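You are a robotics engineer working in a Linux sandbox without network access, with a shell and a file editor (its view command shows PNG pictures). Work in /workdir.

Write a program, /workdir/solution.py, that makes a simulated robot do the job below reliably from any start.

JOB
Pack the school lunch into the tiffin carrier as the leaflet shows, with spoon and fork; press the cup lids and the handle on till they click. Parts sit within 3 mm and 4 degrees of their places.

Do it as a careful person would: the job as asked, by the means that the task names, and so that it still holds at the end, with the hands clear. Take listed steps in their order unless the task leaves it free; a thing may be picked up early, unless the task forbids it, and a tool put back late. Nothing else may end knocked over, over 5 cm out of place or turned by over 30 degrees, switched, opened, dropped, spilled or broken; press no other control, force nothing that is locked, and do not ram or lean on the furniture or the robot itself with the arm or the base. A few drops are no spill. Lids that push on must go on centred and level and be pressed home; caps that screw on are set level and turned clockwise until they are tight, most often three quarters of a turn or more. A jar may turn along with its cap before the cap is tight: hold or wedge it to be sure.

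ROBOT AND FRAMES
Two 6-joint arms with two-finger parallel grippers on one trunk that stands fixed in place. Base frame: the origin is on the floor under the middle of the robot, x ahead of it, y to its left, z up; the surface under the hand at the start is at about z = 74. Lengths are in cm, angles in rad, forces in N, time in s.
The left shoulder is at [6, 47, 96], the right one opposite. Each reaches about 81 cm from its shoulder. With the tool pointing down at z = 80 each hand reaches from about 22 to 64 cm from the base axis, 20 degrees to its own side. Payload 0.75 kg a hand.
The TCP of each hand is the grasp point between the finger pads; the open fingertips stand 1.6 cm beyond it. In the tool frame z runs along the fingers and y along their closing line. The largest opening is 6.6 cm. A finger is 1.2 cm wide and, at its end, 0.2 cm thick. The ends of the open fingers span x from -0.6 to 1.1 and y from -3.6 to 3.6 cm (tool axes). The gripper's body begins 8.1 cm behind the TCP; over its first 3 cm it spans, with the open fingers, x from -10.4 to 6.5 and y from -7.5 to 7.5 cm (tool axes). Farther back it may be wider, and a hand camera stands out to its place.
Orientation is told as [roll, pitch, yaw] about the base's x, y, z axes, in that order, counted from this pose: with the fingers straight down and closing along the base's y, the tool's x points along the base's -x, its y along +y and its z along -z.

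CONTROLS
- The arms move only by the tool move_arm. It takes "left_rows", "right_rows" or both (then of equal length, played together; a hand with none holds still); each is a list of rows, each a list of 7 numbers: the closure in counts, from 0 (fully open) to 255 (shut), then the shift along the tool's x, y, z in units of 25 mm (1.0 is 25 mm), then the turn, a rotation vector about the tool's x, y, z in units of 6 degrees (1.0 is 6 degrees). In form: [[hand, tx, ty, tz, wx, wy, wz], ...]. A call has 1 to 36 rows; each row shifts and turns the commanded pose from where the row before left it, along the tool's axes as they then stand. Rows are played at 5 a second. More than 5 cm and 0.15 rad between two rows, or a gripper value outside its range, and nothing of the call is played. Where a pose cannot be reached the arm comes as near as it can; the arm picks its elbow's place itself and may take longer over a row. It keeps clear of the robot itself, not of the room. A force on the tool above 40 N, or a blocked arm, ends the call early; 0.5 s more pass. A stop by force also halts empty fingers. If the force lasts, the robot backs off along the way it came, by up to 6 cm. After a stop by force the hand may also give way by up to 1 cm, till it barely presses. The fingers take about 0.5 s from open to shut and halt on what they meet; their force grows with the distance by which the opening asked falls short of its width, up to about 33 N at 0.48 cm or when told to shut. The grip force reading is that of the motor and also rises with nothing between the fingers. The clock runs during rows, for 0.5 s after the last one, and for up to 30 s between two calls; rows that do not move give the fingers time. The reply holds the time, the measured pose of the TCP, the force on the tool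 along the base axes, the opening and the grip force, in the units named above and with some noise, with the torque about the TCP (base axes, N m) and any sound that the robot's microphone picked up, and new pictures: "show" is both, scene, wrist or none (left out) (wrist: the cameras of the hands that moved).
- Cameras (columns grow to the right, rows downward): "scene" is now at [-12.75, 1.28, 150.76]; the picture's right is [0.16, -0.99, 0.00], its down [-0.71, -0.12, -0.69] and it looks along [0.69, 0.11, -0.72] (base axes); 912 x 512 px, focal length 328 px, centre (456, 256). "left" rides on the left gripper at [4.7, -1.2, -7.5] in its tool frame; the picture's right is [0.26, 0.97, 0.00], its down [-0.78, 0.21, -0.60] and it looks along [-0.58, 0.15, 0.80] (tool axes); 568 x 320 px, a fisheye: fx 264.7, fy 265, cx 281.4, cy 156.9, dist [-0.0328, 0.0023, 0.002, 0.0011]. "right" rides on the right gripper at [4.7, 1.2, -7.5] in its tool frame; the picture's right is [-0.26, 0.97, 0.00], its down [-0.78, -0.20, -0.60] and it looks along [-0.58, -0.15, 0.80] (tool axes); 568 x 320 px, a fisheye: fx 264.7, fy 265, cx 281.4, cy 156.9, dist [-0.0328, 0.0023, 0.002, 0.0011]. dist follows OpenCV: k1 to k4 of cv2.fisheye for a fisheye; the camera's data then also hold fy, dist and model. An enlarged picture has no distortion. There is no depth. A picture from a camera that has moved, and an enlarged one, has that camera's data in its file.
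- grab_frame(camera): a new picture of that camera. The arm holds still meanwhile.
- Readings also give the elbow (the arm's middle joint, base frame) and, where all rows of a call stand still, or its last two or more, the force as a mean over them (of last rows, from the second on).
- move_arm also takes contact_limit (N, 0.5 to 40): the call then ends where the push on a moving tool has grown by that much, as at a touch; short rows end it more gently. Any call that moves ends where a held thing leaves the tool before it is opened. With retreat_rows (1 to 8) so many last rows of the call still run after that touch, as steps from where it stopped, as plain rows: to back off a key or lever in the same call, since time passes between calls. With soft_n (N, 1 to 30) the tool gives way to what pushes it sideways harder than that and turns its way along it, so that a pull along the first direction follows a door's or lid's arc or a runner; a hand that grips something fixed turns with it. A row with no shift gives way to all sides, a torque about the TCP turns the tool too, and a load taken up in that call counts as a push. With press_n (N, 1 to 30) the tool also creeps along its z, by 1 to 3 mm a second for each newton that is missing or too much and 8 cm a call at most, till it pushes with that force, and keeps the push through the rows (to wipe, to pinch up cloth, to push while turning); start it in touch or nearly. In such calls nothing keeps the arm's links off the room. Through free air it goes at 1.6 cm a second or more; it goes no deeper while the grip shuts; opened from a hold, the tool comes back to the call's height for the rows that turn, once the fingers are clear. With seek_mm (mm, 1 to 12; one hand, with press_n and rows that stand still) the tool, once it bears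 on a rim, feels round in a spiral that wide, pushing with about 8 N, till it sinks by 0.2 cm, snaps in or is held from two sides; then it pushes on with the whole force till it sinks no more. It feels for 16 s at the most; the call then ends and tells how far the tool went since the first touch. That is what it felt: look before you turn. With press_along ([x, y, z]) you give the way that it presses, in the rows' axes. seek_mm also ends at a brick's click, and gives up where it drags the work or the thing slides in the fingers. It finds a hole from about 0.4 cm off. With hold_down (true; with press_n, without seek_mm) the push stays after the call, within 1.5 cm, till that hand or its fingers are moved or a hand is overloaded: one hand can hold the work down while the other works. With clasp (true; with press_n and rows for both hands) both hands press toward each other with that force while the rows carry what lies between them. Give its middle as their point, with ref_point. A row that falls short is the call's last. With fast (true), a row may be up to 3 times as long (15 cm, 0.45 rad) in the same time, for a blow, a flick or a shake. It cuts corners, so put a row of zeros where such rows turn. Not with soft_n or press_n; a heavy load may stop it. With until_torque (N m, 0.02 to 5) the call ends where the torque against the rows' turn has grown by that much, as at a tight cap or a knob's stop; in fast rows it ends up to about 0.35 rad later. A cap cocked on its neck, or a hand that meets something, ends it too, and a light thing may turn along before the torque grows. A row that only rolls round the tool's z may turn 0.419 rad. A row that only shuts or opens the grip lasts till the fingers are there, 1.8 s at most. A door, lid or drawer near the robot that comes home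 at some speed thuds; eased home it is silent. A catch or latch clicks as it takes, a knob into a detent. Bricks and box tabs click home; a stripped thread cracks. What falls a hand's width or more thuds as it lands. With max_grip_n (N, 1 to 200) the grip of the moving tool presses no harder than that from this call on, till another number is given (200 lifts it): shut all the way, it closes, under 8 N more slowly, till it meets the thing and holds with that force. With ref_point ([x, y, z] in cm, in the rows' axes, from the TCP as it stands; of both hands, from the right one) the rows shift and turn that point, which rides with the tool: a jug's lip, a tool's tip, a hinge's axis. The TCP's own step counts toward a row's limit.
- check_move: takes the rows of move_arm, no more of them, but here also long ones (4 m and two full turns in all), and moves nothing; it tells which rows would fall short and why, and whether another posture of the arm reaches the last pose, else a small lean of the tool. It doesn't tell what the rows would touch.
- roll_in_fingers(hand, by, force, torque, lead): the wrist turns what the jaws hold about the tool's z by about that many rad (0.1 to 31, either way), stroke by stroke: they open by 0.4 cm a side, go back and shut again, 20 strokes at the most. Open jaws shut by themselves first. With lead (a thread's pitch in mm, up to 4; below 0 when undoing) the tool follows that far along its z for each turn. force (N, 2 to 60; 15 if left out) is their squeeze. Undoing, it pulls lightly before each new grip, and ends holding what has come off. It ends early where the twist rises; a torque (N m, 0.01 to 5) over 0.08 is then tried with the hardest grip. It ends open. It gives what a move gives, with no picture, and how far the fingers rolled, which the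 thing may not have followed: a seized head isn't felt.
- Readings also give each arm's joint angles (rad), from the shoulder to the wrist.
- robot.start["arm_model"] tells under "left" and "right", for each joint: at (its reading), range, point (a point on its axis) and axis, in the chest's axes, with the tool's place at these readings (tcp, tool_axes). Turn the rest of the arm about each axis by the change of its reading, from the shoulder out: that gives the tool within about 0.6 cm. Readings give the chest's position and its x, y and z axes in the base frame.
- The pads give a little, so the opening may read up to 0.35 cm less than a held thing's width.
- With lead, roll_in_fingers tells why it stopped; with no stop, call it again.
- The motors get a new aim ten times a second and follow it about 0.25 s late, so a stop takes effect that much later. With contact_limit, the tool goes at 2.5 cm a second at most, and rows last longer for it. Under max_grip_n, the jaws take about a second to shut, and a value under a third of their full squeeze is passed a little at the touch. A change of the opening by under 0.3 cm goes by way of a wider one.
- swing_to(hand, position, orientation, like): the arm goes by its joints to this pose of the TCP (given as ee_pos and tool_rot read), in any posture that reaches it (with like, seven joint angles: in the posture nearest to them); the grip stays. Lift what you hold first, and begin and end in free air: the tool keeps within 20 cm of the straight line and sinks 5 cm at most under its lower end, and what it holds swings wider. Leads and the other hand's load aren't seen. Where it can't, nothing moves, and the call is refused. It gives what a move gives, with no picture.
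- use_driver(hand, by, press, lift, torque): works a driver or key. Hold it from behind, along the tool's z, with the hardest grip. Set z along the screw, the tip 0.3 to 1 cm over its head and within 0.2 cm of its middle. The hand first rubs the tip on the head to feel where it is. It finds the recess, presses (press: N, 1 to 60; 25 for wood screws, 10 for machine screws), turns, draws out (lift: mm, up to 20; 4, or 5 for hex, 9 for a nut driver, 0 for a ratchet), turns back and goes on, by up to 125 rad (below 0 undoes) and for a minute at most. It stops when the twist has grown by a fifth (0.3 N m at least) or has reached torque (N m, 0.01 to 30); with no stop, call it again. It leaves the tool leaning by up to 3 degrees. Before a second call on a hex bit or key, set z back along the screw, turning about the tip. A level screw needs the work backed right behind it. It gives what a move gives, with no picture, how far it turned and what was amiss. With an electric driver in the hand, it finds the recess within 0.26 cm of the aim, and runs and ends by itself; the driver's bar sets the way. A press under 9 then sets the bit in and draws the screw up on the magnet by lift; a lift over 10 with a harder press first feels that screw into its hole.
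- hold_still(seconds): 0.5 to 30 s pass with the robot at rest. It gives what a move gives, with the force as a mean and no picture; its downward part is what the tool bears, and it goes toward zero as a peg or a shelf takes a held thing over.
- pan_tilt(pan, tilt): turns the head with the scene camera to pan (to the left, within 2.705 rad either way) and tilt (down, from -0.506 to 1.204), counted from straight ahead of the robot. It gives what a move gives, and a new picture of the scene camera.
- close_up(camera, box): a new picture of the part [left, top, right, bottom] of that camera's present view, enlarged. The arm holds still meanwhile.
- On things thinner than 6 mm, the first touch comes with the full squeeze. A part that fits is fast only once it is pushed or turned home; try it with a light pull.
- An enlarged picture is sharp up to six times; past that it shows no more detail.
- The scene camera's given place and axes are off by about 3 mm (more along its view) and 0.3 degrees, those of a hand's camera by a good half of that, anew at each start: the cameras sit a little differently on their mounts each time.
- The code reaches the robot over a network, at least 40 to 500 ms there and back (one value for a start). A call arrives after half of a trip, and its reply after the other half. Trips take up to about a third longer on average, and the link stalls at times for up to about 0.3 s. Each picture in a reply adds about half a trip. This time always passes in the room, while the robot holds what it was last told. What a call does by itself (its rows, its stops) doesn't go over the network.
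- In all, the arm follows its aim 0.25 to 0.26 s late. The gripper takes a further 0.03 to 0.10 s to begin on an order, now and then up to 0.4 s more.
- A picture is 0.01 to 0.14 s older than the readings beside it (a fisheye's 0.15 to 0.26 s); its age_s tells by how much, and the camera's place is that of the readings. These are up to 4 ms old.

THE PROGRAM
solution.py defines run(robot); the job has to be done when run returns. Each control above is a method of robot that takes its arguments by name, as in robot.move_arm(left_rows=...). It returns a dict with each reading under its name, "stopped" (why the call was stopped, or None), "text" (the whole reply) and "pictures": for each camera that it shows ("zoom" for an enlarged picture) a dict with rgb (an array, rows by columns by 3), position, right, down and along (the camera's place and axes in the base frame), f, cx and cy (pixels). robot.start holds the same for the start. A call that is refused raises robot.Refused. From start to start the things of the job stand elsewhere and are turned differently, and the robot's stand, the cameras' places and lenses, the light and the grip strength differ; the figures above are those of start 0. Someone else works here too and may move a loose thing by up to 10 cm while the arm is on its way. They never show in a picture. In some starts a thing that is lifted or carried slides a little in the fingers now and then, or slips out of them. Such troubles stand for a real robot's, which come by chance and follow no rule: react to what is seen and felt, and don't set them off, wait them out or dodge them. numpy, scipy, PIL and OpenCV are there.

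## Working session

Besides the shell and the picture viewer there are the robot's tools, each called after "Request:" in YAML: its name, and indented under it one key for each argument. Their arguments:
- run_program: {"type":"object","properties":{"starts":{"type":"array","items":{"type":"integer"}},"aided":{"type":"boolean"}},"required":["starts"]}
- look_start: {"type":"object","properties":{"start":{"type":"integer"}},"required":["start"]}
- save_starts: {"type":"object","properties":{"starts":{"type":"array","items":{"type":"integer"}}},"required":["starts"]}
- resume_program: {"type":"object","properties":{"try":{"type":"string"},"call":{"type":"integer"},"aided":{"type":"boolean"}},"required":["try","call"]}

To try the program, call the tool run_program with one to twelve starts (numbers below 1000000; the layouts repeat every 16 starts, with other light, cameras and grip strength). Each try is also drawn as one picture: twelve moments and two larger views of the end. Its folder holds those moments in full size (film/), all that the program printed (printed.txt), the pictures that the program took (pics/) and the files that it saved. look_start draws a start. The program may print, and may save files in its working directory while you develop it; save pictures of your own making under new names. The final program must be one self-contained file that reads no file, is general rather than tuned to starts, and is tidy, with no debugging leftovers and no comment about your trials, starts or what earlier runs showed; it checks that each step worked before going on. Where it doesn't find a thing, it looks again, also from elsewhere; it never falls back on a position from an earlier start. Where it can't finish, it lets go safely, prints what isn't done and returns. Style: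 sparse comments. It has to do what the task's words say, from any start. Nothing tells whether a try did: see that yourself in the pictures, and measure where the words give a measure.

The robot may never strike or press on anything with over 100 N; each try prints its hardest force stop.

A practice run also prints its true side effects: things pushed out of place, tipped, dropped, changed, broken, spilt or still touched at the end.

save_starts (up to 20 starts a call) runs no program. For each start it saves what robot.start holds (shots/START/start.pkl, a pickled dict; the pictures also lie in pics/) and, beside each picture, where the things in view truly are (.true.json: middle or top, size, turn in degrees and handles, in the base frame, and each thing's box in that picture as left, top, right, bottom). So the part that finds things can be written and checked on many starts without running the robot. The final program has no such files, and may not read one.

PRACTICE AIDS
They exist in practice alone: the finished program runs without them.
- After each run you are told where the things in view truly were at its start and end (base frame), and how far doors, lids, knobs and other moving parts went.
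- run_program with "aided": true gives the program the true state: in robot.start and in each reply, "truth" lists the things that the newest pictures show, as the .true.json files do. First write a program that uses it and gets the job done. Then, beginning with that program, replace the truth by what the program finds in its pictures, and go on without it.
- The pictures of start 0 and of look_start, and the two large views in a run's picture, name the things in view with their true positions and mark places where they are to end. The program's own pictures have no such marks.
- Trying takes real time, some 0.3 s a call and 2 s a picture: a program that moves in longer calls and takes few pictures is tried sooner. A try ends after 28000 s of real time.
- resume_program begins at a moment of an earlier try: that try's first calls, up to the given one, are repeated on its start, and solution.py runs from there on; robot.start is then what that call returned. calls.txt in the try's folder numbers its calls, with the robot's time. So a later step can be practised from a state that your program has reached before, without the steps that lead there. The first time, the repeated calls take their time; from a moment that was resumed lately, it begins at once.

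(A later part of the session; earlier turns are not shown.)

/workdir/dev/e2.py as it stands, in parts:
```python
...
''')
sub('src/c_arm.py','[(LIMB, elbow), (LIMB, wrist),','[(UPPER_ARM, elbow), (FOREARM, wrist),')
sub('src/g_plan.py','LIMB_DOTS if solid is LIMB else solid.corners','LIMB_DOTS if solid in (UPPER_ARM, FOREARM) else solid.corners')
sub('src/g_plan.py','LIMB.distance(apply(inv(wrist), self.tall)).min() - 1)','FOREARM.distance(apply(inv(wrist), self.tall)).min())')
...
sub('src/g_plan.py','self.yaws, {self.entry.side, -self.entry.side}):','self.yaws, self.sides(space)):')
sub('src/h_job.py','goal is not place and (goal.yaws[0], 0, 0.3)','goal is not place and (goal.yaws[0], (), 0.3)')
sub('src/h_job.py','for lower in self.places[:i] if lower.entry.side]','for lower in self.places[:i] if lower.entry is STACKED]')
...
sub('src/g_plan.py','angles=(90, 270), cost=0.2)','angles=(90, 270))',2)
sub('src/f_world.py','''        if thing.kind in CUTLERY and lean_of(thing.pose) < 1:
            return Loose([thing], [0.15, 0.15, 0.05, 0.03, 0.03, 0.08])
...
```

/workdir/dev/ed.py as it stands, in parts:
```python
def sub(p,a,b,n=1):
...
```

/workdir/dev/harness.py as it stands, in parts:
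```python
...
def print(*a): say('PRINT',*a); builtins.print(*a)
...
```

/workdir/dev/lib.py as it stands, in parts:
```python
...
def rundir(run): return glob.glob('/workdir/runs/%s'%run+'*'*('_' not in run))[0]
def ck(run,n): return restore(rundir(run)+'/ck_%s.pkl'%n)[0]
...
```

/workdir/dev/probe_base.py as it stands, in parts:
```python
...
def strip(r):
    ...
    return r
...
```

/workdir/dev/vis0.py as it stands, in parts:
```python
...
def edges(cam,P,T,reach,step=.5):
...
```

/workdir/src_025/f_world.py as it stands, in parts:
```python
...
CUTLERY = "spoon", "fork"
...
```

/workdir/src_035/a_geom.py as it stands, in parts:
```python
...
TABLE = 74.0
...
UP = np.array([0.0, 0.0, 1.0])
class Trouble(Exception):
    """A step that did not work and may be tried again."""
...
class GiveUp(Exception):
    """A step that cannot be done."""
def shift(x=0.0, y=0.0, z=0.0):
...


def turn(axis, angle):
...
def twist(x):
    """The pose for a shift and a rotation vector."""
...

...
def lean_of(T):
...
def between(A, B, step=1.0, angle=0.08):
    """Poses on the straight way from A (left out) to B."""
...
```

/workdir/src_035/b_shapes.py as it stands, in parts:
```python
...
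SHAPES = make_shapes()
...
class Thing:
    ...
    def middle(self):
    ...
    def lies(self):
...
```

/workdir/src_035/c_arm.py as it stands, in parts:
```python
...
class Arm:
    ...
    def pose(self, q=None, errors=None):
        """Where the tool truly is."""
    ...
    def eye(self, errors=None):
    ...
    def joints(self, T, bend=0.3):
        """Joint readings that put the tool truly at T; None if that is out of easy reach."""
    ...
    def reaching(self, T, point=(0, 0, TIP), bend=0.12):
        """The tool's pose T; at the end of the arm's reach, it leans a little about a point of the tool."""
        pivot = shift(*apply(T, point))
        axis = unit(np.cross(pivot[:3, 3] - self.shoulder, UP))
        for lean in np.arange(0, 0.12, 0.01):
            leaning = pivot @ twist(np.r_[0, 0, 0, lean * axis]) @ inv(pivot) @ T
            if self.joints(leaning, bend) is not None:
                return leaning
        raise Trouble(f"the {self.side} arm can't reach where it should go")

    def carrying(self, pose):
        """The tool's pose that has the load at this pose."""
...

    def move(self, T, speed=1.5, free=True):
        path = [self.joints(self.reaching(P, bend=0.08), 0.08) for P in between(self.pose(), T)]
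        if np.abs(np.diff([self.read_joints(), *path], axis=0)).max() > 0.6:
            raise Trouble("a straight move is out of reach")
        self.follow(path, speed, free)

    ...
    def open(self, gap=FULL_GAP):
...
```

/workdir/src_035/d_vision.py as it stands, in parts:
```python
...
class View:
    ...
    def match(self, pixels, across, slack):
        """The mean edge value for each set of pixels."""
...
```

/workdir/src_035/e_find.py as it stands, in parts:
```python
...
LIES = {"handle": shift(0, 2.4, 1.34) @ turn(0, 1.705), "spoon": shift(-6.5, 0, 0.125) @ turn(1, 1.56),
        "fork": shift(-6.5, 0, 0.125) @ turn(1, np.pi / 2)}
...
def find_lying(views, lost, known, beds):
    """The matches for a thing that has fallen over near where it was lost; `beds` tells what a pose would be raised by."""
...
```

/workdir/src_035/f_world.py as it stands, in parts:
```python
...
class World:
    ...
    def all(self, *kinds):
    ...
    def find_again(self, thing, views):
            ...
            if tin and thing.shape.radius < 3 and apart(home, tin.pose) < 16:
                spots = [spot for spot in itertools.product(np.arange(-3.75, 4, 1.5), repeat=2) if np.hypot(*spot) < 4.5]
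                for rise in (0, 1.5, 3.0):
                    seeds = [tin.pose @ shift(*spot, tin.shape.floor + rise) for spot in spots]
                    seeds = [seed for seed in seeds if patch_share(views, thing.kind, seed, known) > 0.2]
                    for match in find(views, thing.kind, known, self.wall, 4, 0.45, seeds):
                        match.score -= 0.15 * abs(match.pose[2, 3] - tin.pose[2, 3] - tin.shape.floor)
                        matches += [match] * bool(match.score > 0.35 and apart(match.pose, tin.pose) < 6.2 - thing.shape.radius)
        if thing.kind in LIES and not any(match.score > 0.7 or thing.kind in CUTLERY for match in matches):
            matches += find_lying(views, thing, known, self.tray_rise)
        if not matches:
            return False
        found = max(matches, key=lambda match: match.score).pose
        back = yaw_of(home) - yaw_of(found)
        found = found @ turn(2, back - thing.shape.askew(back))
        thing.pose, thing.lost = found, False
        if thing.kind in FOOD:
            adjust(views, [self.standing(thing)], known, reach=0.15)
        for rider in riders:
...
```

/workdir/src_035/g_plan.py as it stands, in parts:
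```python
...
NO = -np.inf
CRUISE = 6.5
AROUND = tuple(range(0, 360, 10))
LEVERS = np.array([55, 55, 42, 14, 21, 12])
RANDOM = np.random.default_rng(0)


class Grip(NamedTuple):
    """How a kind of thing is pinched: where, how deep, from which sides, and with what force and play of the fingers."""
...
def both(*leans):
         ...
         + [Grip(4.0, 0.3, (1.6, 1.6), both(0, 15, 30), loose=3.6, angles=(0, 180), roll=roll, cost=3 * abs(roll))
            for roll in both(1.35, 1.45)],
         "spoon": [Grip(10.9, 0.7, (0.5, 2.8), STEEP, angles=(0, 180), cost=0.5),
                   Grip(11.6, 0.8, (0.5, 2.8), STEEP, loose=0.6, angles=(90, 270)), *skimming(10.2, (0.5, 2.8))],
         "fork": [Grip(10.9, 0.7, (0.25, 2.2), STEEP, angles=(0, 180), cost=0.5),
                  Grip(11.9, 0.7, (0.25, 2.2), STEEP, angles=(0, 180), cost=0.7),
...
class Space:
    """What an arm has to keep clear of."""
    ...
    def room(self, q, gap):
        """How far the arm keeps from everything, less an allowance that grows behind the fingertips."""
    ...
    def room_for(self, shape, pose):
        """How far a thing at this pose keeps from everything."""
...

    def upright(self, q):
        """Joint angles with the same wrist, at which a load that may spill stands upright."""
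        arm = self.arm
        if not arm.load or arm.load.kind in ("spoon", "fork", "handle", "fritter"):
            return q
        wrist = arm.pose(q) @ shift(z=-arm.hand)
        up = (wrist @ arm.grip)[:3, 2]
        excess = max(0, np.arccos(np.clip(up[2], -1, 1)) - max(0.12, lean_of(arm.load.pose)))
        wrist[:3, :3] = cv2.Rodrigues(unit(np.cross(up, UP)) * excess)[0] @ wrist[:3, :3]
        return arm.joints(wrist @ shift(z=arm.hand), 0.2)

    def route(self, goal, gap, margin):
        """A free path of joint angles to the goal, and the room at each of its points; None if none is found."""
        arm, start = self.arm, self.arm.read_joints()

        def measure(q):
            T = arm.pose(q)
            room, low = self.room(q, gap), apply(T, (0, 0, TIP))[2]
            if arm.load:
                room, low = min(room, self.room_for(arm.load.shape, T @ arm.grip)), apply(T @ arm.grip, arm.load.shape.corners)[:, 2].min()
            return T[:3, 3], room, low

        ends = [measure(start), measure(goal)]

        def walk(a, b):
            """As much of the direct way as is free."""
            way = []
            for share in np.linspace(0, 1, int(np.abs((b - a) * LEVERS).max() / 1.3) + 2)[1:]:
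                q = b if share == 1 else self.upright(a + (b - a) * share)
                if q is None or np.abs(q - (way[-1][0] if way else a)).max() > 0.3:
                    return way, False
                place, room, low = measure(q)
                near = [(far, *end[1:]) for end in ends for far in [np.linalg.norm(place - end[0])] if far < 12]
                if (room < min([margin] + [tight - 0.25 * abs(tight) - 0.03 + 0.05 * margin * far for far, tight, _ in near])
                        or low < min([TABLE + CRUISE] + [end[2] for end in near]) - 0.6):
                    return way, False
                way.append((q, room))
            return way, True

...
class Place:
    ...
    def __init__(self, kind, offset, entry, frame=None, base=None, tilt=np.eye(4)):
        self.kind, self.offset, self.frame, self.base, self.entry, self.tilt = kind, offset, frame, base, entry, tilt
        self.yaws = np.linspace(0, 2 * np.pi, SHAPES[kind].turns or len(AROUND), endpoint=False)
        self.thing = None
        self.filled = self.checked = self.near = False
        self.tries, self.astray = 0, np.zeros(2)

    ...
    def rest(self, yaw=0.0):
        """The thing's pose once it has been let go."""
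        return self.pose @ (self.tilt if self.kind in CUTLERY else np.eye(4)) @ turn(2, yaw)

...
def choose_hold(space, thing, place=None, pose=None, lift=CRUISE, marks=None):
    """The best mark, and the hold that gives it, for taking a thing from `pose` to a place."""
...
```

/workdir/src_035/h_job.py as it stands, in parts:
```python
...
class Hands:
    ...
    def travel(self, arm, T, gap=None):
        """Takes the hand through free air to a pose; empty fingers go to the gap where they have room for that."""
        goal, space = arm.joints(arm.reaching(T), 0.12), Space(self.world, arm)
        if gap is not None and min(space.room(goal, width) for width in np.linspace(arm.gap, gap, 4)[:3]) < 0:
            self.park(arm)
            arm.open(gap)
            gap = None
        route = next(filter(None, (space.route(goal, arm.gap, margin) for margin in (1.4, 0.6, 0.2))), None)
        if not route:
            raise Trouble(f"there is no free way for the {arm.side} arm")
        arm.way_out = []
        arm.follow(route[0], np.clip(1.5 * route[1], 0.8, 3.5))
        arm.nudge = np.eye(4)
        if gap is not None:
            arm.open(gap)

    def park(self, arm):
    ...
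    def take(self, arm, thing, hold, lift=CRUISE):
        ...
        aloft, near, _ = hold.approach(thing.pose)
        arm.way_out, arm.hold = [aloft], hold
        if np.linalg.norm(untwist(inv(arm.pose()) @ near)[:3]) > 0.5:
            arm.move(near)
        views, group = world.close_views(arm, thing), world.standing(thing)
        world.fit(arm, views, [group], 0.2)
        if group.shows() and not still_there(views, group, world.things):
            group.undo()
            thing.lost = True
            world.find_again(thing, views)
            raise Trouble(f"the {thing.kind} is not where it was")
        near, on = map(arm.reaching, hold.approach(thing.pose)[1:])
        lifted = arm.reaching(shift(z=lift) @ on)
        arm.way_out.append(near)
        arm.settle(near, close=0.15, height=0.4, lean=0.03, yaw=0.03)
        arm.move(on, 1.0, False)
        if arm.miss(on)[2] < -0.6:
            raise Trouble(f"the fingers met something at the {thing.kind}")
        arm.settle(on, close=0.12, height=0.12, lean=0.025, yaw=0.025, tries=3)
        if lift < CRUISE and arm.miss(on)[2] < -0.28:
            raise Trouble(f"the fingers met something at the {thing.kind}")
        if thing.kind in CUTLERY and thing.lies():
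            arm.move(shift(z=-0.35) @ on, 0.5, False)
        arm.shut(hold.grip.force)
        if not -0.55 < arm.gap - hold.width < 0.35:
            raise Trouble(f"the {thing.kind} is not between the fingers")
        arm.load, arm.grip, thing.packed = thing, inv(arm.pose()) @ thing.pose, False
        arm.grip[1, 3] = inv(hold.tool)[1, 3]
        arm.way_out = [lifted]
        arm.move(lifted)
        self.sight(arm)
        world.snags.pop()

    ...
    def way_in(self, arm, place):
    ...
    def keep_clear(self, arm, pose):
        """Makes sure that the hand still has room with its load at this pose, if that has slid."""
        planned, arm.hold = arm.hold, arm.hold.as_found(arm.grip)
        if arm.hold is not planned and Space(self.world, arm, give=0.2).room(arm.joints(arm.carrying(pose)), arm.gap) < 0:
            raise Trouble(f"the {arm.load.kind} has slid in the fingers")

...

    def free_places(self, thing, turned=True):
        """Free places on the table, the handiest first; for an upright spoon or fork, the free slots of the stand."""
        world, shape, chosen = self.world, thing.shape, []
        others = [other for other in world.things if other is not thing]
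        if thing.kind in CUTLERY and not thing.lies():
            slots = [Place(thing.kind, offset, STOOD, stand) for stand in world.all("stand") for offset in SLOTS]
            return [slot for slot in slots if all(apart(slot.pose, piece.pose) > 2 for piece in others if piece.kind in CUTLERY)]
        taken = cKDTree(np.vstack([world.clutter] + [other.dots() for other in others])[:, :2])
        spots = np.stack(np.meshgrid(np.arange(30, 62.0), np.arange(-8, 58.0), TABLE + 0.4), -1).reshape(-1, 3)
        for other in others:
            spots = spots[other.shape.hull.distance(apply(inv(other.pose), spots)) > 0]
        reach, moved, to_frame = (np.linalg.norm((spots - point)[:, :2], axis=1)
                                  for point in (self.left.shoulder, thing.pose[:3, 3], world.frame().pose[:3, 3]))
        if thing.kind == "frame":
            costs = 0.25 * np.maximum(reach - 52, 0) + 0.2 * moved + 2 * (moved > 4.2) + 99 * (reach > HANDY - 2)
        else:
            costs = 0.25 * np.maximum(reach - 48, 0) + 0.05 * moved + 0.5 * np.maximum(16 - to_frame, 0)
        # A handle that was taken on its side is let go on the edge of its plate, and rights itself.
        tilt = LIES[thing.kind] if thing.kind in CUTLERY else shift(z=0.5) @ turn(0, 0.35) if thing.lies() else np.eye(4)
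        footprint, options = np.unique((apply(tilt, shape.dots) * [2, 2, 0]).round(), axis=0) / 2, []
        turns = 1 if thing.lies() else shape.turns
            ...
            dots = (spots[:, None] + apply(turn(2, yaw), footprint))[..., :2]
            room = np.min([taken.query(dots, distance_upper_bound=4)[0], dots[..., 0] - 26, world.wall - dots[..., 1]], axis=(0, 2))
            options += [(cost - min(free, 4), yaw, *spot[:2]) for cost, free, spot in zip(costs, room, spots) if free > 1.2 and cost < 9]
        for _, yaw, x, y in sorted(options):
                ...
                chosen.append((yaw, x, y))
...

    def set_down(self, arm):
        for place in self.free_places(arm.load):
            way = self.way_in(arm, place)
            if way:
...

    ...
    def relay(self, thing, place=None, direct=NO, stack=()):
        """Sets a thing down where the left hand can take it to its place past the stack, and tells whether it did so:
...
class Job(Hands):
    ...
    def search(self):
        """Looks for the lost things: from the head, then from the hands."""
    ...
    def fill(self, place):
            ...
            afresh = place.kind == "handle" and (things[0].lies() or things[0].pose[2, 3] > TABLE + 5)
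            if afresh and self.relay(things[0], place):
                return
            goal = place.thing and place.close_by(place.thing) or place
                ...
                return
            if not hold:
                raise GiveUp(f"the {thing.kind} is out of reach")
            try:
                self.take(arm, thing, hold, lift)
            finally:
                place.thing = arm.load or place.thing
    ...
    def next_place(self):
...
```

```bash
cd /workdir/dev; cat > /tmp/e1.py <<'EOF'
from ed import sub
# reach fallback, via
sub('src/c_arm.py','''        for lean in np.arange(0, 0.12, 0.01):
            leaning = pivot @ twist(np.r_[0, 0, 0, lean * axis]) @ inv(pivot) @ T
            if self.joints(leaning, bend) is not None:''','''        for least, lean in itertools.product((bend, min(bend, 0.12)), np.arange(0, 0.12, 0.01)):
            leaning = pivot @ twist(np.r_[0, 0, 0, lean * axis]) @ inv(pivot) @ T
            if self.joints(leaning, least) is not None:''')
sub('src/c_arm.py','''    def move(self, T, speed=1.5, free=True):
        path = [self.joints(self.reaching(P, bend=0.08), 0.08) for P in between(self.pose(), T)]
''','''    def move(self, T, speed=1.5, free=True, via=()):
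        corners = self.pose(), *via, T
        path = [self.joints(self.reaching(P, bend=0.08), 0.08) for A, B in zip(corners, corners[1:]) for P in between(A, B)]
''')
sub('src/h_job.py','''.room(arm.joints(arm.carrying(pose)), arm.gap) < 0:''','''.room(arm.joints(arm.carrying(pose), 0.12), arm.gap) < 0:''')
# lifting away from the edges
sub('src/g_plan.py','''CRUISE = 6.5
''','''CRUISE = 6.5
# The table's near edge, and how far from its edges a load is carried.
FRONT = 26
INSIDE = 9
''')
sub('src/g_plan.py','''    def upright(self, q):''','''    def inward(self, point):
        """The shift that takes a point well away from the table's edges."""
        return np.array([max(0, FRONT + INSIDE - point[0]), min(0, self.wall - INSIDE - point[1]), 0])

    def lifting(self, on, lift):
        """The tool's poses as it lifts its load: a small thing also goes away from the table's edges, if it has room."""
        arm, load = self.arm, self.arm.load
        inward = self.inward(load.middle())

        def free(T):
            return arm.joints(T) is not None and min(self.room(arm.joints(T), arm.gap), self.room_for(load.shape, T @ arm.grip)) > 0.5
        if inward.any() and load.shape.radius < 3 and load.kind not in CUTLERY and lift == CRUISE:
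            for rise, share in itertools.product((1.2, 2.4, 3.8), (1, 0.6)):
                up, top = UP * rise, UP * lift + share * inward
                if all(free(shift(*step) @ on) for step in np.linspace(up, top, 8)[1:]):
                    return [arm.reaching(shift(*up) @ on), shift(*top) @ on]
        return [arm.reaching(shift(z=lift) @ on)]

    def upright(self, q):''')
sub('src/g_plan.py','''        ends = [measure(start), measure(goal)]
''','''        ends = [measure(start), measure(goal)]
        outermost = max(np.linalg.norm(self.inward(end[0])) for end in ends) + 2 if arm.load and margin > 0.5 else np.inf
''')
sub('src/g_plan.py','''                        or low < min([TABLE + CRUISE] + [end[2] for end in near]) - 0.6):''','''                        or low < min([TABLE + CRUISE] + [end[2] for end in near]) - 0.6
                        or np.linalg.norm(self.inward(place)) > outermost):''')
sub('src/h_job.py','''        lifted = arm.reaching(shift(z=lift) @ on)
        arm.way_out.append(near)''','''        above = arm.reaching(shift(z=lift) @ on)
        arm.way_out.append(near)''')
sub('src/h_job.py','''        arm.way_out = [lifted]
        arm.move(lifted)
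''','''        arm.way_out = [above]
        *via, lifted = Space(world, arm).lifting(on, lift)
        arm.move(lifted, via=via)
        arm.way_out = [lifted]
''')
sub('src/h_job.py','dots[..., 0] - 26,','dots[..., 0] - FRONT,')
# the handle by its plate
sub('src/g_plan.py','''            for roll in both(1.35, 1.45)],
''','''            for roll in both(1.35, 1.45)]
         # Lying close to the carrier, it can only be taken by an end of its plate.
         + [Grip(0.24, 0.1, (0.48, 0.48), both(40, 50, 60), angles=(90, 270), out=5.8, roll=-np.pi / 2, cost=3)],
''')
sub('src/g_plan.py','''(self.tilt if self.kind in CUTLERY else np.eye(4))''','''(self.tilt if lean_of(self.tilt) > 1 else np.eye(4))''')
sub('src/h_job.py','''        # A handle that was taken on its side is let go on the edge of its plate, and rights itself.
        tilt = LIES[thing.kind] if thing.kind in CUTLERY else shift(z=0.5) @ turn(0, 0.35) if thing.lies() else np.eye(4)
''','''        tilt = LIES[thing.kind] if thing.lies() else np.eye(4)
        if thing.kind == "handle" and thing.lies() and turned:
            # It is let go on the edge of its plate, and rights itself.
            tilt = shift(z=0.5) @ turn(0, 0.35)
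''')
sub('src/h_job.py','''        for place in self.free_places(arm.load):
            way = self.way_in(arm, place)''','''        for place in (place for turned in (True, False) for place in self.free_places(arm.load, turned)):
            way = self.way_in(arm, place)''')
sub('src/h_job.py','''    def free_places(self, thing, turned=True):''','''    def free_places(self, thing, turned):''')
sub('src/h_job.py','''            if afresh and self.relay(things[0], place):
''','''            if afresh and (self.relay(things[0], place) or things[0].lies() and self.relay(things[0])):
''')
# out of reach: look again first
sub('src/h_job.py','''            if not hold:
                raise GiveUp(f"the {thing.kind} is out of reach")
''','''            if not hold:
                self.park(arm)
                thing.lost, place.baffled = True, place.baffled + 1
                raise (Trouble if place.baffled < 3 else GiveUp)(f"the {thing.kind} is out of reach")
''')
sub('src/g_plan.py','''        self.tries, self.astray = 0, np.zeros(2)''','''        self.tries = self.baffled = 0
        self.astray = np.zeros(2)''')
sub('src/f_world.py','''        if thing.kind in LIES and not any(match.score > 0.7 or thing.kind in CUTLERY for match in matches):
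            matches += find_lying(views, thing, known, self.tray_rise)
''','''        best = max((match.score for match in matches), default=0)
        if thing.kind in LIES and best < 0.7:
            matches += [match for match in find_lying(views, thing, known, self.tray_rise) if match.score > best + 0.12]
''')
EOF
PYTHONPATH=. python3 /tmp/e1.py; export OMP_NUM_THREADS=1 OPENBLAS_NUM_THREADS=1; timeout 170 python3 t122.py handle 40
```

```text
114 handle 44 22 top->-0 ok l z0.2 l90 ->[37. 22.] y-0 d0.0L l z0.2 l90 ->[35. 22.] y-0 d0.0L l z4.0 l83 ->[36. 22.] y135 d0.0 l z4.0 l0 ->[53. 22.] y-90 d0.0 15s
114 handle 48 35 top->-38 ok l z0.2 l90 ->[37. 23.] y-38 d0.0L l z4.0 l83 ->[36. 24.] y-45 d0.0 l z4.0 l0 ->[53. 22.] y90 d0.0 9s
114 handle 33 29 top->104 ok l z4.0 l83 ->[36. 24.] y-45 d0.0 l z4.0 l0 ->[53. 22.] y90 d0.0 3s
Traceback (most recent call last):
  File "/workdir/dev/t122.py", line 24, in <module>
    for i in range(int(sys.argv[2])): trial('036_start114',515,'handle',rng.uniform(32,64),rng.uniform(8,36),rng.uniform(0,6.28))
                                      ~~~~~^^^^^^^^^^^^^^^^^^^^^^^^^^^^^^^^^^^^^^^^^^^^^^^^^^^^^^^^^^^^^^^^^^^^^^^^^^^^^^^^^^^^^^
  File "/workdir/dev/t122.py", line 16, in trial
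    p.tries+=1; J.fill(p)
                ~~~~~~^^^
  File "/workdir/src/h_job.py", line 474, in fill
    thing.lost, place.baffled = True, place.baffled + 1
                                      ^^^^^^^^^^^^^
AttributeError: 'Place' object has no attribute 'baffled'
```

```bash
cd /workdir/dev; cat > /tmp/e1.py <<'EOF'
from ed import sub
sub('src/h_job.py','''                thing.lost, place.baffled = True, place.baffled + 1
                raise (Trouble if place.baffled < 3 else GiveUp)(f"the {thing.kind} is out of reach")
''','''                thing.lost = True
                raise Trouble(f"the {thing.kind} seems to be out of reach")
''')
sub('src/g_plan.py','''        self.tries = self.baffled = 0
        self.astray = np.zeros(2)''','''        self.tries, self.astray = 0, np.zeros(2)''')
sub('src/h_job.py','np.maximum(16 - to_frame, 0)','np.maximum(16 + 4 * thing.lies() - to_frame, 0)')
sub('src/g_plan.py','''         # Lying close to the carrier, it can only be taken by an end of its plate.
         + [Grip(0.24, 0.1, (0.48, 0.48), both(40, 50, 60), angles=(90, 270), out=5.8, roll=-np.pi / 2, cost=3)],
''','''         # Lying close to the carrier, it can only be taken by its plate.
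         + [Grip(0.24, 0, (0.48, 0.48), both(*leans), angles=(90, 270), out=out, roll=-np.pi / 2, cost=3)
            for out, leans in ((5.8, (32, 40, 50, 60, 72)), (0, (50, 60, 75, 90)))],
''')
EOF
PYTHONPATH=. python3 /tmp/e1.py; export OMP_NUM_THREADS=1 OPENBLAS_NUM_THREADS=1; cat > t123.py <<'EOF'
# lifting plans and routes for the small things of the latest runs
from lib import *
import re
for run in sorted(glob.glob('/workdir/runs/036_*')):
    run=os.path.basename(run); cks=[int(x) for x in re.findall(r'CHECKPOINT (\d+)',open(rundir(run)+'/log.txt').read())]
    for c in cks:
        J=ck(run,c); W=J.world; a=J.left; p=J.next_place()
        if not p or SHAPES[p.kind].radius>3 or p.thing or a.load or any(t.lost for t in W.things): continue
        used=[o.thing for o in J.places]
        m,h,t=max(((*choose_hold(Space(W,a,[t]),t,p),t) for t in W.all(p.kind) if t not in used),key=first)
        if not h: continue
        on=t.pose@h.tool; q=a.joints(on); a.read_joints=lambda:q; a.link.now['left_finger_gap']=h.width; a.load,a.grip,a.hold=t,inv(h.tool),h
        S=Space(W,a); want=S.inward(t.middle())
        if not want.any(): continue
        L=S.lifting(on,CRUISE); q=a.joints(L[-1],.12); way=J.way_in(a,p); S=Space(W,a); t0=time.process_time(); r=S.route(a.joints(a.carrying(p.way(*way)[0]),.12),h.width,1.4)
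        print(run[-3:],p.kind,want[:2].round(1),[(T-on)[:3,3].round(1).tolist() for T in L],r and len(r[0]),'%.1fs'%(time.process_time()-t0),flush=True)
EOF
(timeout 150 python3 t122.py handle 40 > o1.txt 2>&1 & timeout 150 python3 t123.py > o2.txt 2>&1; wait); cat o1.txt o2.txt
```

```text
114 handle 44 22 top->-0 ok l z0.2 l90 ->[33. 22.] y-0 d0.0L l z4.0 l83 ->[36. 12.] y-45 d0.0 l z4.0 l0 ->[53. 22.] y90 d0.0 12s
114 handle 48 35 top->-38 ok l z0.2 l90 ->[55. 43.] y-38 d0.0L l z4.0 l83 ->[55. 45.] y135 d0.0 l z4.0 l0 ->[53. 22.] y-90 d0.0 11s
114 handle 33 29 top->104 ok l z4.0 l83 ->[36. 12.] y-45 d0.0 l z4.0 l0 ->[53. 22.] y90 d0.0 4s
114 handle 47 12 top->55 FAIL the handle seems to be out of reach  1s
114 handle 39 15 top->180 ok l z4.0 l83 ->[37. 11.] y0 d0.0 l z4.0 l0 ->[53. 22.] y90 d0.0 5s
114 handle 41 12 top->-101 ok l z4.0 l83 ->[37. 11.] y0 d0.0 l z4.0 l0 ->[53. 22.] y90 d0.0 3s
114 handle 49 11 top->134 ok l z0.2 l90 ->[36. 10.] y134 d0.0L l z4.0 l83 ->[37. 10.] y0 d0.0 l z4.0 l0 ->[53. 22.] y90 d0.0 15s
114 handle 33 23 top->75 ok l z4.0 l83 ->[37. 11.] y0 d0.0 l z4.0 l0 ->[53. 22.] y90 d0.0 4s
114 handle 34 26 top->-143 ok l z4.0 l77 ->[37. 11.] y0 d0.0 l z4.0 l0 ->[53. 22.] y90 d0.0 5s
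114 handle 38 10 top->-142 ok l z4.0 l77 ->[37. 11.] y0 d0.0 l z4.0 l0 ->[53. 22.] y90 d0.0 4s
114 handle 60 33 top->80 ok l z4.0 l83 ->[55. 43.] y45 d0.0 l z4.0 l0 ->[53. 22.] y90 d0.0 3s
114 handle 41 8 top->142 ok l z4.0 l83 ->[37. 10.] y0 d0.0 l z4.0 l0 ->[53. 22.] y90 d0.0 5s
114 handle 39 26 top->-160 ok l z4.0 l83 ->[37. 11.] y0 d0.0 l z4.0 l0 ->[53. 22.] y90 d0.0 5s
114 handle 63 12 top->84 FAIL the handle seems to be out of reach  1s
114 handle 33 27 top->-119 ok l z4.0 l83 ->[37. 11.] y0 d0.0 l z4.0 l0 ->[53. 22.] y90 d0.0 5s
114 handle 59 10 top->-153 ok l z4.0 l78 ->[36. 11.] y135 d0.0 l z4.0 l0 ->[53. 22.] y-90 d0.0 3s
114 handle 37 19 top->24 ok l z0.2 l90 ->[36. 12.] y24 d0.0L l z4.0 l83 ->[37. 10.] y0 d0.0 l z4.0 l0 ->[53. 22.] y90 d0.0 13s
114 handle 32 15 top->62 ok l z4.0 l83 ->[36. 12.] y-45 d0.0 l z4.0 l0 ->[53. 22.] y90 d0.0 4s
114 handle 35 26 top->47 ok l z4.0 l83 ->[37. 11.] y0 d0.0 l z4.0 l0 ->[53. 22.] y90 d0.0 5s
114 handle 43 23 top->-19 ok l z0.2 l90 ->[35. 14.] y-19 d0.0L l z4.0 l83 ->[36. 12.] y-45 d0.0 l z4.0 l0 ->[53. 22.] y90 d0.0 13s
114 handle 64 15 top->2 FAIL the handle seems to be out of reach  1s
114 handle 34 15 top->-175 ok l z4.0 l83 ->[36. 12.] y-45 d0.0 l z4.0 l0 ->[53. 22.] y90 d0.0 5s
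114 handle 54 12 top->45 FAIL the handle seems to be out of reach  1s
113 egg [2.2 0. ] [[0.0, 0.0, 1.2], [2.2, 0.0, 6.5]] None 1.4s
113 cup lid [5.2 0. ] [[0.0, 0.0, 1.2], [5.2, 0.0, 6.5]] 47 0.2s
113 cup lid [2. 0.] [[0.0, 0.0, 1.2], [2.0, 0.0, 6.5]] 36 0.2s
113 fritter [5.5 0. ] [[0.0, 0.0, 1.2], [5.5, 0.0, 6.5]] 40 0.2s
113 fritter [3. 0.] [[0.0, 0.0, 1.2], [1.8, 0.0, 6.5]] 34 0.2s
113 fritter [ 0.  -3.7] [[0.0, 0.0, 1.2], [0.0, -3.7, 6.5]] 41 0.1s
113 fritter [ 0.  -4.6] [[0.0, 0.0, 1.2], [0.0, -4.6, 6.5]] 51 0.2s
113 spoon [2.9 0. ] [[0.0, 0.0, 6.5]] 39 0.2s
114 egg [0.5 0. ] [[0.0, 0.0, 1.2], [0.5, 0.0, 6.5]] 39 0.3s
114 cup lid [1. 0.] [[0.0, 0.0, 1.2], [1.0, 0.0, 6.5]] 32 0.2s
114 cup lid [3.5 0. ] [[0.0, 0.0, 1.2], [3.5, 0.0, 6.5]] 37 0.2s
114 fritter [5.9 0. ] [[0.0, 0.0, 1.2], [5.9, 0.0, 6.5]] 42 0.1s
114 fritter [3.9 0. ] [[0.0, 0.0, 6.5]] 41 0.1s
114 fritter [1. 0.] [[0.0, 0.0, 1.2], [1.0, 0.0, 6.5]] 29 0.1s
114 fritter [ 2.3 -4.5] [[0.0, 0.0, 1.2], [2.3, -4.5, 6.5]] 54 0.2s
117 cup lid [2.4 0. ] [[0.0, 0.0, 1.2], [2.4, 0.0, 6.5]] 50 0.3s
117 cup lid [2.4 0. ] [[0.0, 0.0, 1.2], [2.4, 0.0, 6.5]] 46 0.2s
117 fritter [0.8 0. ] [[0.0, 0.0, 1.2], [0.8, 0.0, 6.5]] 47 0.2s
117 fritter [3.5 0. ] [[0.0, 0.0, 1.2], [3.5, 0.0, 6.5]] 51 0.2s
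117 fritter [5.9 0. ] [[0.0, 0.0, 1.2], [5.9, 0.0, 6.5]] 55 0.3s
117 fritter [3. 0.] [[0.0, 0.0, 1.2], [3.0, 0.0, 6.5]] 48 0.2s
119 egg [1.2 0. ] [[0.0, 0.0, 1.2], [1.2, 0.0, 6.5]] 18 0.1s
119 sauce cup [2. 0.] [[0.0, 0.0, 1.2], [2.0, 0.0, 6.5]] 47 0.3s
119 cup lid [0.5 0. ] [[0.0, 0.0, 1.2], [0.5, 0.0, 6.5]] 34 0.1s
119 fritter [5.7 0. ] [[0.0, 0.0, 1.2], [5.7, 0.0, 6.5]] 44 0.2s
119 fritter [ 0.  -2.8] [[0.0, 0.0, 1.2], [0.0, -2.8, 6.5]] 37 0.1s
119 spoon [3.4 0. ] [[0.0, 0.0, 6.5]] 54 0.2s
120 sauce cup [4. 0.] [[0.0, 0.0, 1.2], [4.0, 0.0, 6.5]] 22 0.1s
120 fritter [4.1 0. ] [[0.0, 0.0, 3.8], [2.5, 0.0, 6.5]] 45 0.2s
120 fritter [1. 0.] [[0.0, 0.0, 1.2], [1.0, 0.0, 6.5]] 31 0.1s
121 cup lid [3.4 0. ] [[0.0, 0.0, 1.2], [3.4, 0.0, 6.5]] 28 0.1s
121 cup lid [4. 0.] [[0.0, 0.0, 1.2], [4.0, 0.0, 6.5]] 41 0.1s
121 fritter [0.5 0. ] [[0.0, 0.0, 1.2], [0.5, 0.0, 6.5]] 38 0.2s
121 fritter [2.9 0. ] [[0.0, 0.0, 1.2], [1.7, 0.0, 6.5]] 33 0.1s
121 spoon [0.6 0. ] [[0.0, 0.0, 6.5]] 68 0.3s
122 egg [ 0.  -4.2] [[0.0, 0.0, 1.2], [0.0, -4.2, 6.5]] None 1.5s
```

```bash
cd /workdir/dev; cat > /tmp/e1.py <<'EOF'
from ed import sub
sub('src/g_plan.py','''    def route(self, goal, gap, margin):
        """A free path of joint angles to the goal, and the room at each of its points; None if none is found."""''','''    def route(self, goal, gap, margin, stray=np.inf):
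        """A free path of joint angles to the goal, and the room at each of its points; None if none is found.
        A load strays no farther than this toward the table's edges."""''')
sub('src/g_plan.py','''for end in ends) + 2 if arm.load and margin > 0.5 else np.inf''','''for end in ends) + stray if arm.load else np.inf''')
sub('src/h_job.py','''        route = next(filter(None, (space.route(goal, arm.gap, margin) for margin in (1.4, 0.6, 0.2))), None)
''','''        demands = [(1.4, 2), (1.4, 6)] * bool(arm.load) + [(1.4,), (0.6,), (0.2,)]
        route = next(filter(None, (space.route(goal, arm.gap, *demand) for demand in demands)), None)
''')
EOF
PYTHONPATH=. python3 /tmp/e1.py; cat > t124.py <<'EOF'
import re,glob,numpy as np
for f in sorted(glob.glob('/workdir/runs/0[23]*/log.txt')):
    run=f.split('/')[-2]
    if run<'025': continue
    k=None; fails=0
    for l in open(f):
        m=re.search(r'(TAKE \w+|PUT) (.*?) \[',l)
        if m: k=m.group(2); put=m.group(1)=='PUT'
        if 'PLACED' in l or 'lower True' in l: k=None
        if k in('spoon','fork') and put and 'settle False' in l: print('   ',run,k,l.strip())
        m=k and re.search(r'cam \[.*?\] '+k+r' (\S+) \[(.*?) \| (.*?)\]',l)
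        if m and (put or k in('spoon','fork')):
            a=np.array(m.group(2).split(),float); b=np.array(m.group(3).split(),float)
            if np.linalg.norm(a)>.45 or np.linalg.norm(b)>4: print(run,l[:4],k,'put' if put else 'take',m.group(1),a,b)
EOF
python3 t124.py | cut -c1-150 | head -70; sed -n '/^class Loose/,/^def scan/p' ../src/d_vision.py
```

```text
025_start13  231 cup lid put 0.81/110 [0.14 0.01 0.03] [-0.3 -6.7  0. ]
025_start15  243 cup lid put 0.83/104 [ 0.07 -0.03  0.49] [ 0.1 -0.2 -0. ]
025_start2  417 fritter put 0.73/73 [-0.16 -0.04  0.47] [ 0.1 -0.3  0. ]
025_start2  447 fritter put 0.57/74 [-0.16  0.05  0.43] [-0.1 -0.1 -0. ]
025_start2  534 lid put 0.78/116 [-0.27 -0.    0.46] [-0.8  1.9  0.5]
    025_start2 spoon 699 1248.0   settle False 6 [0.03 0.12 -0.16 | 0.4 -0.4 0.4]
    025_start2 fork 773 1333.5   settle False 6 [0.22 0.31 0.15 | -1.3 0.4 0.0]
    025_start2 fork 795 1354.5   settle False 6 [0.04 -0.15 0.01 | -0.5 -0.1 -0.0]
    025_start2 fork 845 1404.2   settle False 6 [0.01 -0.09 -0.17 | -1.3 0.2 0.1]
    025_start2 fork 880 1440.9   settle False 6 [0.08 -0.06 -0.04 | -0.5 -0.3 0.0]
    025_start2 fork 896 1457.5   settle False 6 [-0.10 -0.09 0.06 | 0.7 0.0 0.1]
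    025_start2 fork 909 1470.6   settle False 6 [0.12 0.01 -0.06 | 0.3 0.1 0.1]
    025_start5 fork 649 1182.5   settle False 6 [-0.06 0.11 -0.47 | 0.2 0.8 0.2]
027_start34  188 sauce cup put 0.89/114 [-0.07 -0.05  0.52] [-0.1  1.5  0.1]
027_start34  248 cup lid put 0.83/116 [-0.12 -0.05  0.49] [ 0.   0.8 -0. ]
027_start34  414 fritter put 0.58/72 [-0.2  -0.02  0.41] [ 0.  -0.3 -0. ]
027_start35  128 plain tin put 0.74/200 [-0.01 -0.1   0.63] [-0.7  1.4  0. ]
    027_start35 fork 631 1412.1   settle False 6 [0.04 0.12 -0.09 | 0.3 0.1 0.2]
    027_start35 fork 638 1422.6   settle False 6 [-0.03 0.17 -0.09 | 0.1 -0.4 0.4]
    027_start35 fork 648 1436.1   settle False 6 [0.11 0.13 -0.03 | 0.3 -0.6 0.2]
027_start40  238 cup lid put 0.91/116 [ 0.1  -0.12  0.45] [-0.  -0.6 -0. ]
027_start40  238 cup lid put 0.74/124 [0.22 0.05 0.11] [-1.8 -8.  -0.1]
027_start40  262 cup lid put 0.86/114 [ 0.11 -0.01  0.07] [-1.1 -7.5 -0. ]
    028_start49 fork 684 1354.1   settle False 6 [0.13 -0.08 0.00 | 0.6 -0.1 0.1]
    028_start49 fork 744 1436.9   settle False 6 [0.20 0.01 -0.09 | -0.2 -0.7 0.0]
    028_start49 fork 782 1488.4   settle False 6 [0.06 -0.06 -0.11 | 0.2 -0.9 -0.0]
028_start50  614 fork take 0.83/104 [ 0.3   0.02 -0.01] [ 0.2  4.5 -0. ]
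028_start53  127 plain tin put 0.67/238 [-0.07 -0.16  0.79] [ 0.8 -1.3  0. ]
028_start53  222 cup lid put 0.88/141 [0.31 0.03 0.06] [  0.  -16.1  -0. ]
028_start53  551 spoon put 0.73/208 [ 0.15  0.07 -0.57] [ 4.9  2.1 -0. ]
028_start61  225 cup lid put 0.73/109 [ 0.22 -0.03 -0.12] [-0.1 -4.6 -0. ]
028_start61  591 spoon take 0.73/45 [0.31 0.51 0.07] [-0.3  0.6  0. ]
    028_start61 spoon 608 1180.1   settle False 6 [0.06 0.04 0.05 | 0.1 -0.7 0.1]
028_start61  630 spoon take 0.50/124 [-0.49 -0.07 -0.29] [ 0.3  2.7 -9.4]
    028_start61 spoon 677 1276.2   settle False 6 [0.08 0.02 -0.05 | 0.1 0.4 0.1]
029_start67  222 sauce cup put 0.86/111 [0.2  0.01 0.68] [ 0.4  1.  -0.2]
029_start67  269 stew cup put 0.77/102 [ 0.05 -0.03  0.47] [ 0.1 -0.3 -0. ]
029_start67  382 divided tin put 0.60/281 [-0.06  0.13  0.92] [2.6 1.5 0.5]
029_start67  382 divided tin put 0.61/289 [0.09 0.32 0.32] [ 0.1 -0.1  0.8]
    029_start67 fork 665 1542.7   settle False 6 [-0.06 -0.14 -0.14 | -0.6 0.2 -0.5]
029_start68  131 plain tin put 0.79/191 [ 0.02 -0.14  0.55] [-0.5  1.6 -0. ]
029_start68  217 cup lid put 0.79/114 [ 0.43 -0.02  0.23] [ -1.3 -14.7   0.2]
029_start68  250 cup lid put 0.80/123 [0.33 0.   0.16] [ -0.4 -13.2   0. ]
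    029_start74 spoon 605 1299.0   settle False 6 [0.06 -0.06 -0.11 | 0.1 -0.7 -0.1]
    029_start75 fork 665 1332.5   settle False 6 [-0.05 0.10 -0.14 | -0.2 0.0 0.2]
    030_start76 spoon 558 1148.6   settle False 6 [0.01 0.03 -0.07 | -0.4 1.2 -0.3]
    030_start78 spoon 582 1225.7   settle False 6 [0.09 -0.05 -0.11 | 0.3 -0.8 0.1]
030_start79  684 fritter put 0.22/107 [ 0.26 -0.51  1.4 ] [ 2.5  0.8 -0. ]
030_start85  223 cup lid put 0.92/144 [ 0.4  -0.03  0.15] [ -0.9 -18.5  -0.2]
030_start85  568 spoon take 0.53/158 [-0.35  0.33 -0.23] [ 1.6 -1.5  0. ]
030_start85  571 spoon put 0.64/202 [ 0.18 -0.26  0.34] [-2.1 -0.1  0. ]
    030_start89 spoon 602 1201.3   settle False 6 [-0.10 -0.02 -0.08 | -0.4 -0.1 -0.0]
    030_start89 fork 639 1247.2   settle False 6 [-0.00 -0.13 -0.04 | -0.2 -0.0 -0.2]
033_start102  189 sauce cup put 0.86/115 [-0.    0.05  0.45] [ 0.5  2.3 -0.2]
033_start104  251 cup lid put 0.92/110 [ 0.18 -0.    0.06] [-0.6 -8.4 -0. ]
033_start104  283 cup lid put 0.90/108 [ 0.12 -0.    0.05] [-0.7 -7.   0. ]
033_start104  671 fork put 0.78/120 [-0.09  0.54 -0.  ] [-1.3 -0.5  0. ]
033_start109  585 spoon take 0.53/57 [0.28 0.5  0.63] [-5.1  0.6  0. ]
033_start109  588 spoon put 0.55/155 [-0.19 -0.33  0.03] [4.6 1.3 0. ]
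033_start109  588 spoon put 0.62/156 [-0.08 -0.21 -0.41] [ 2.1 -2.   0. ]
033_start109  632 fork put 0.70/141 [-0.1   0.5   0.01] [-0.9 -0.4  0. ]
    033_start109 fork 643 1163.2   settle False 6 [0.05 0.07 0.07 | -0.5 -0.4 0.3]
    033_start110 spoon 575 1209.9   settle False 6 [0.06 0.05 -0.06 | 0.0 0.5 0.0]
036_start113  251 cup lid put 0.80/117 [-0.01  0.05  0.47] [ 0.   1.1 -0. ]
    036_start113 spoon 573 1004.2   settle False 6 [0.04 0.12 0.04 | 0.0 -1.3 -0.1]
    036_start117 spoon 526  711.7   settle False 6 [0.06 -0.06 -0.05 | -0.2 0.1 -0.2]
    036_start117 fork 573  772.1   settle False 6 [-0.07 -0.14 0.07 | -0.5 -0.6 0.1]
036_start119  369 fritter put 0.68/73 [-0.    0.08  0.45] [-0.1  0.1  0. ]
036_start121  552 spoon take 0.60/143 [-0.28 -0.33  0.6 ] [-0.9 -1.   0. ]
036_start121  556 spoon put 0.78/174 [ 0.37  0.32 -0.25] [0.1 0.7 0. ]
class Loose:
    """Things that move as one in a fit, by a shift and turn about `pivot` that lies within about `spread` of `likely`."""

    def __init__(self, things, spread, pivot=None, riders=(), likely=0):
        self.things, self.spread, self.likely = things, np.maximum(spread, 1e-5), likely
        self.pivot = things[0].pose if pivot is None else pivot
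        self.homes = {thing: thing.pose for thing in (*things, *riders)}
        self.errors = np.zeros(6)
        self.support, self.count, self.doubt = 0.0, 0, self.spread

    def update(self):
        moved = self.pivot @ twist(self.errors) @ inv(self.pivot)
        for thing, home in self.homes.items():
            thing.pose = moved @ home

    def undo(self):
        self.errors = np.zeros(6)
        self.update()

    def shows(self):
        """Whether enough of it was in view to judge by."""
        return self.count >= (120 if self.things[0].kind == "frame" else 25)


def adjust(views, groups, others=(), cameras=(), reach=0.3):
    """Moves the groups, and the cameras named, till the things' edges lie on those in the pictures."""
    unknowns = [*groups, *cameras]
    ends = np.cumsum([0] + [len(unknown.spread) for unknown in unknowns])
    slots = {unknown: slice(a, b) for unknown, a, b in zip(unknowns, ends, ends[1:])}
    spread = np.concatenate([unknown.spread for unknown in unknowns])
    everything = {*others, *(thing for group in groups for thing in group.things)}
    widths = [*np.geomspace(max(reach, 0.05), 0.04, 3 + int(reach * 12)), 0.03, 0.03]
    for round_, width in enumerate(widths):
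        if round_ in (0, len(widths) - 3):
            sights = [(view, group, thing, view.outline(thing, everything))
                      for view in views for group in groups for thing in group.things]
        levers = {view: camera_levers(view) for view in views if view.owner in cameras}
        normal = np.diag(spread ** -2.0)
        pull = np.concatenate([unknown.likely - unknown.errors for unknown in unknowns]) / spread ** 2
        tally = {group: np.zeros(2) for group in groups}
        for view, group, thing, marks in sights:
            if len(marks) < 4:
                continue
            points, pixels, across = view.normals(thing.pose, marks)
            depth = np.maximum(view.depth(points), 1)
            scale = view.f / depth
            blur = np.clip(width * scale, 0.8, 14)
            offsets, strength = view.peaks(pixels, across, marks[:, 9:], np.ceil(2.5 * blur.max()))
            weights = strength * np.exp(-0.5 * (offsets / blur[:, None]) ** 2)
            total = weights.sum(1)
            target = (weights * offsets).sum(1) / (total + 1e-9)
            trust = total / (total + 0.25) / (0.3 + (0.025 * scale) ** 2 + 0.1 * blur ** 2) / 3
            tally[group] += (((strength > 0.2) & (np.abs(offsets) < np.maximum(1.1, 0.06 * scale)[:, None])).any(1).sum(), len(marks))
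            # From afar, a thing's size in the picture is too unsure a sign of its distance.
            spots = pixels if depth.min() < 60 else pixels.mean(0)
            slope = np.column_stack([across * scale[:, None], -((spots - view.centre) * across).sum(1) / depth])
            slope = slope @ view.pose[:3, :3].T
            rows = np.zeros((len(marks), len(spread)))
            about = group.pivot @ shift(*group.errors[:3])
            rows[:, slots[group]] = np.hstack([slope @ about[:3, :3], np.cross(points - about[:3, 3], slope) @ about[:3, :3]])
            if view in levers:
                rows[:, slots[view.owner]] = -np.hstack([slope, np.cross(points - view.eye, slope)]) @ levers[view]
            normal += rows.T @ (rows * trust[:, None])
            pull += rows.T @ (target * trust)
        step = np.linalg.solve(normal, pull)
        for unknown in unknowns:
            unknown.errors = unknown.errors + step[slots[unknown]]
        for item in [*groups, *views]:
            item.update()
    doubt = np.sqrt(np.diag(np.linalg.inv(normal)))
    for group in groups:
        group.count, group.doubt = tally[group][1], doubt[slots[group]]
        group.support = tally[group][0] / max(group.count, 1)


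def camera_levers(view):
    """How each unknown of a camera shifts and turns it."""
    errors = view.owner.errors
    nudged = [view.owner.camera(view.state, errors + 1e-4 * unit_step) for unit_step in np.eye(len(errors))]
    turns = [T[:3, :3] @ view.pose[:3, :3].T for T in nudged]
    return np.array([[*(T[:3, 3] - view.eye), R[2, 1], R[0, 2], R[1, 0]] for T, R in zip(nudged, turns)]).T / 1e-4


def scan(views, thing, reach, step, yaws=(0,), others=()):
```

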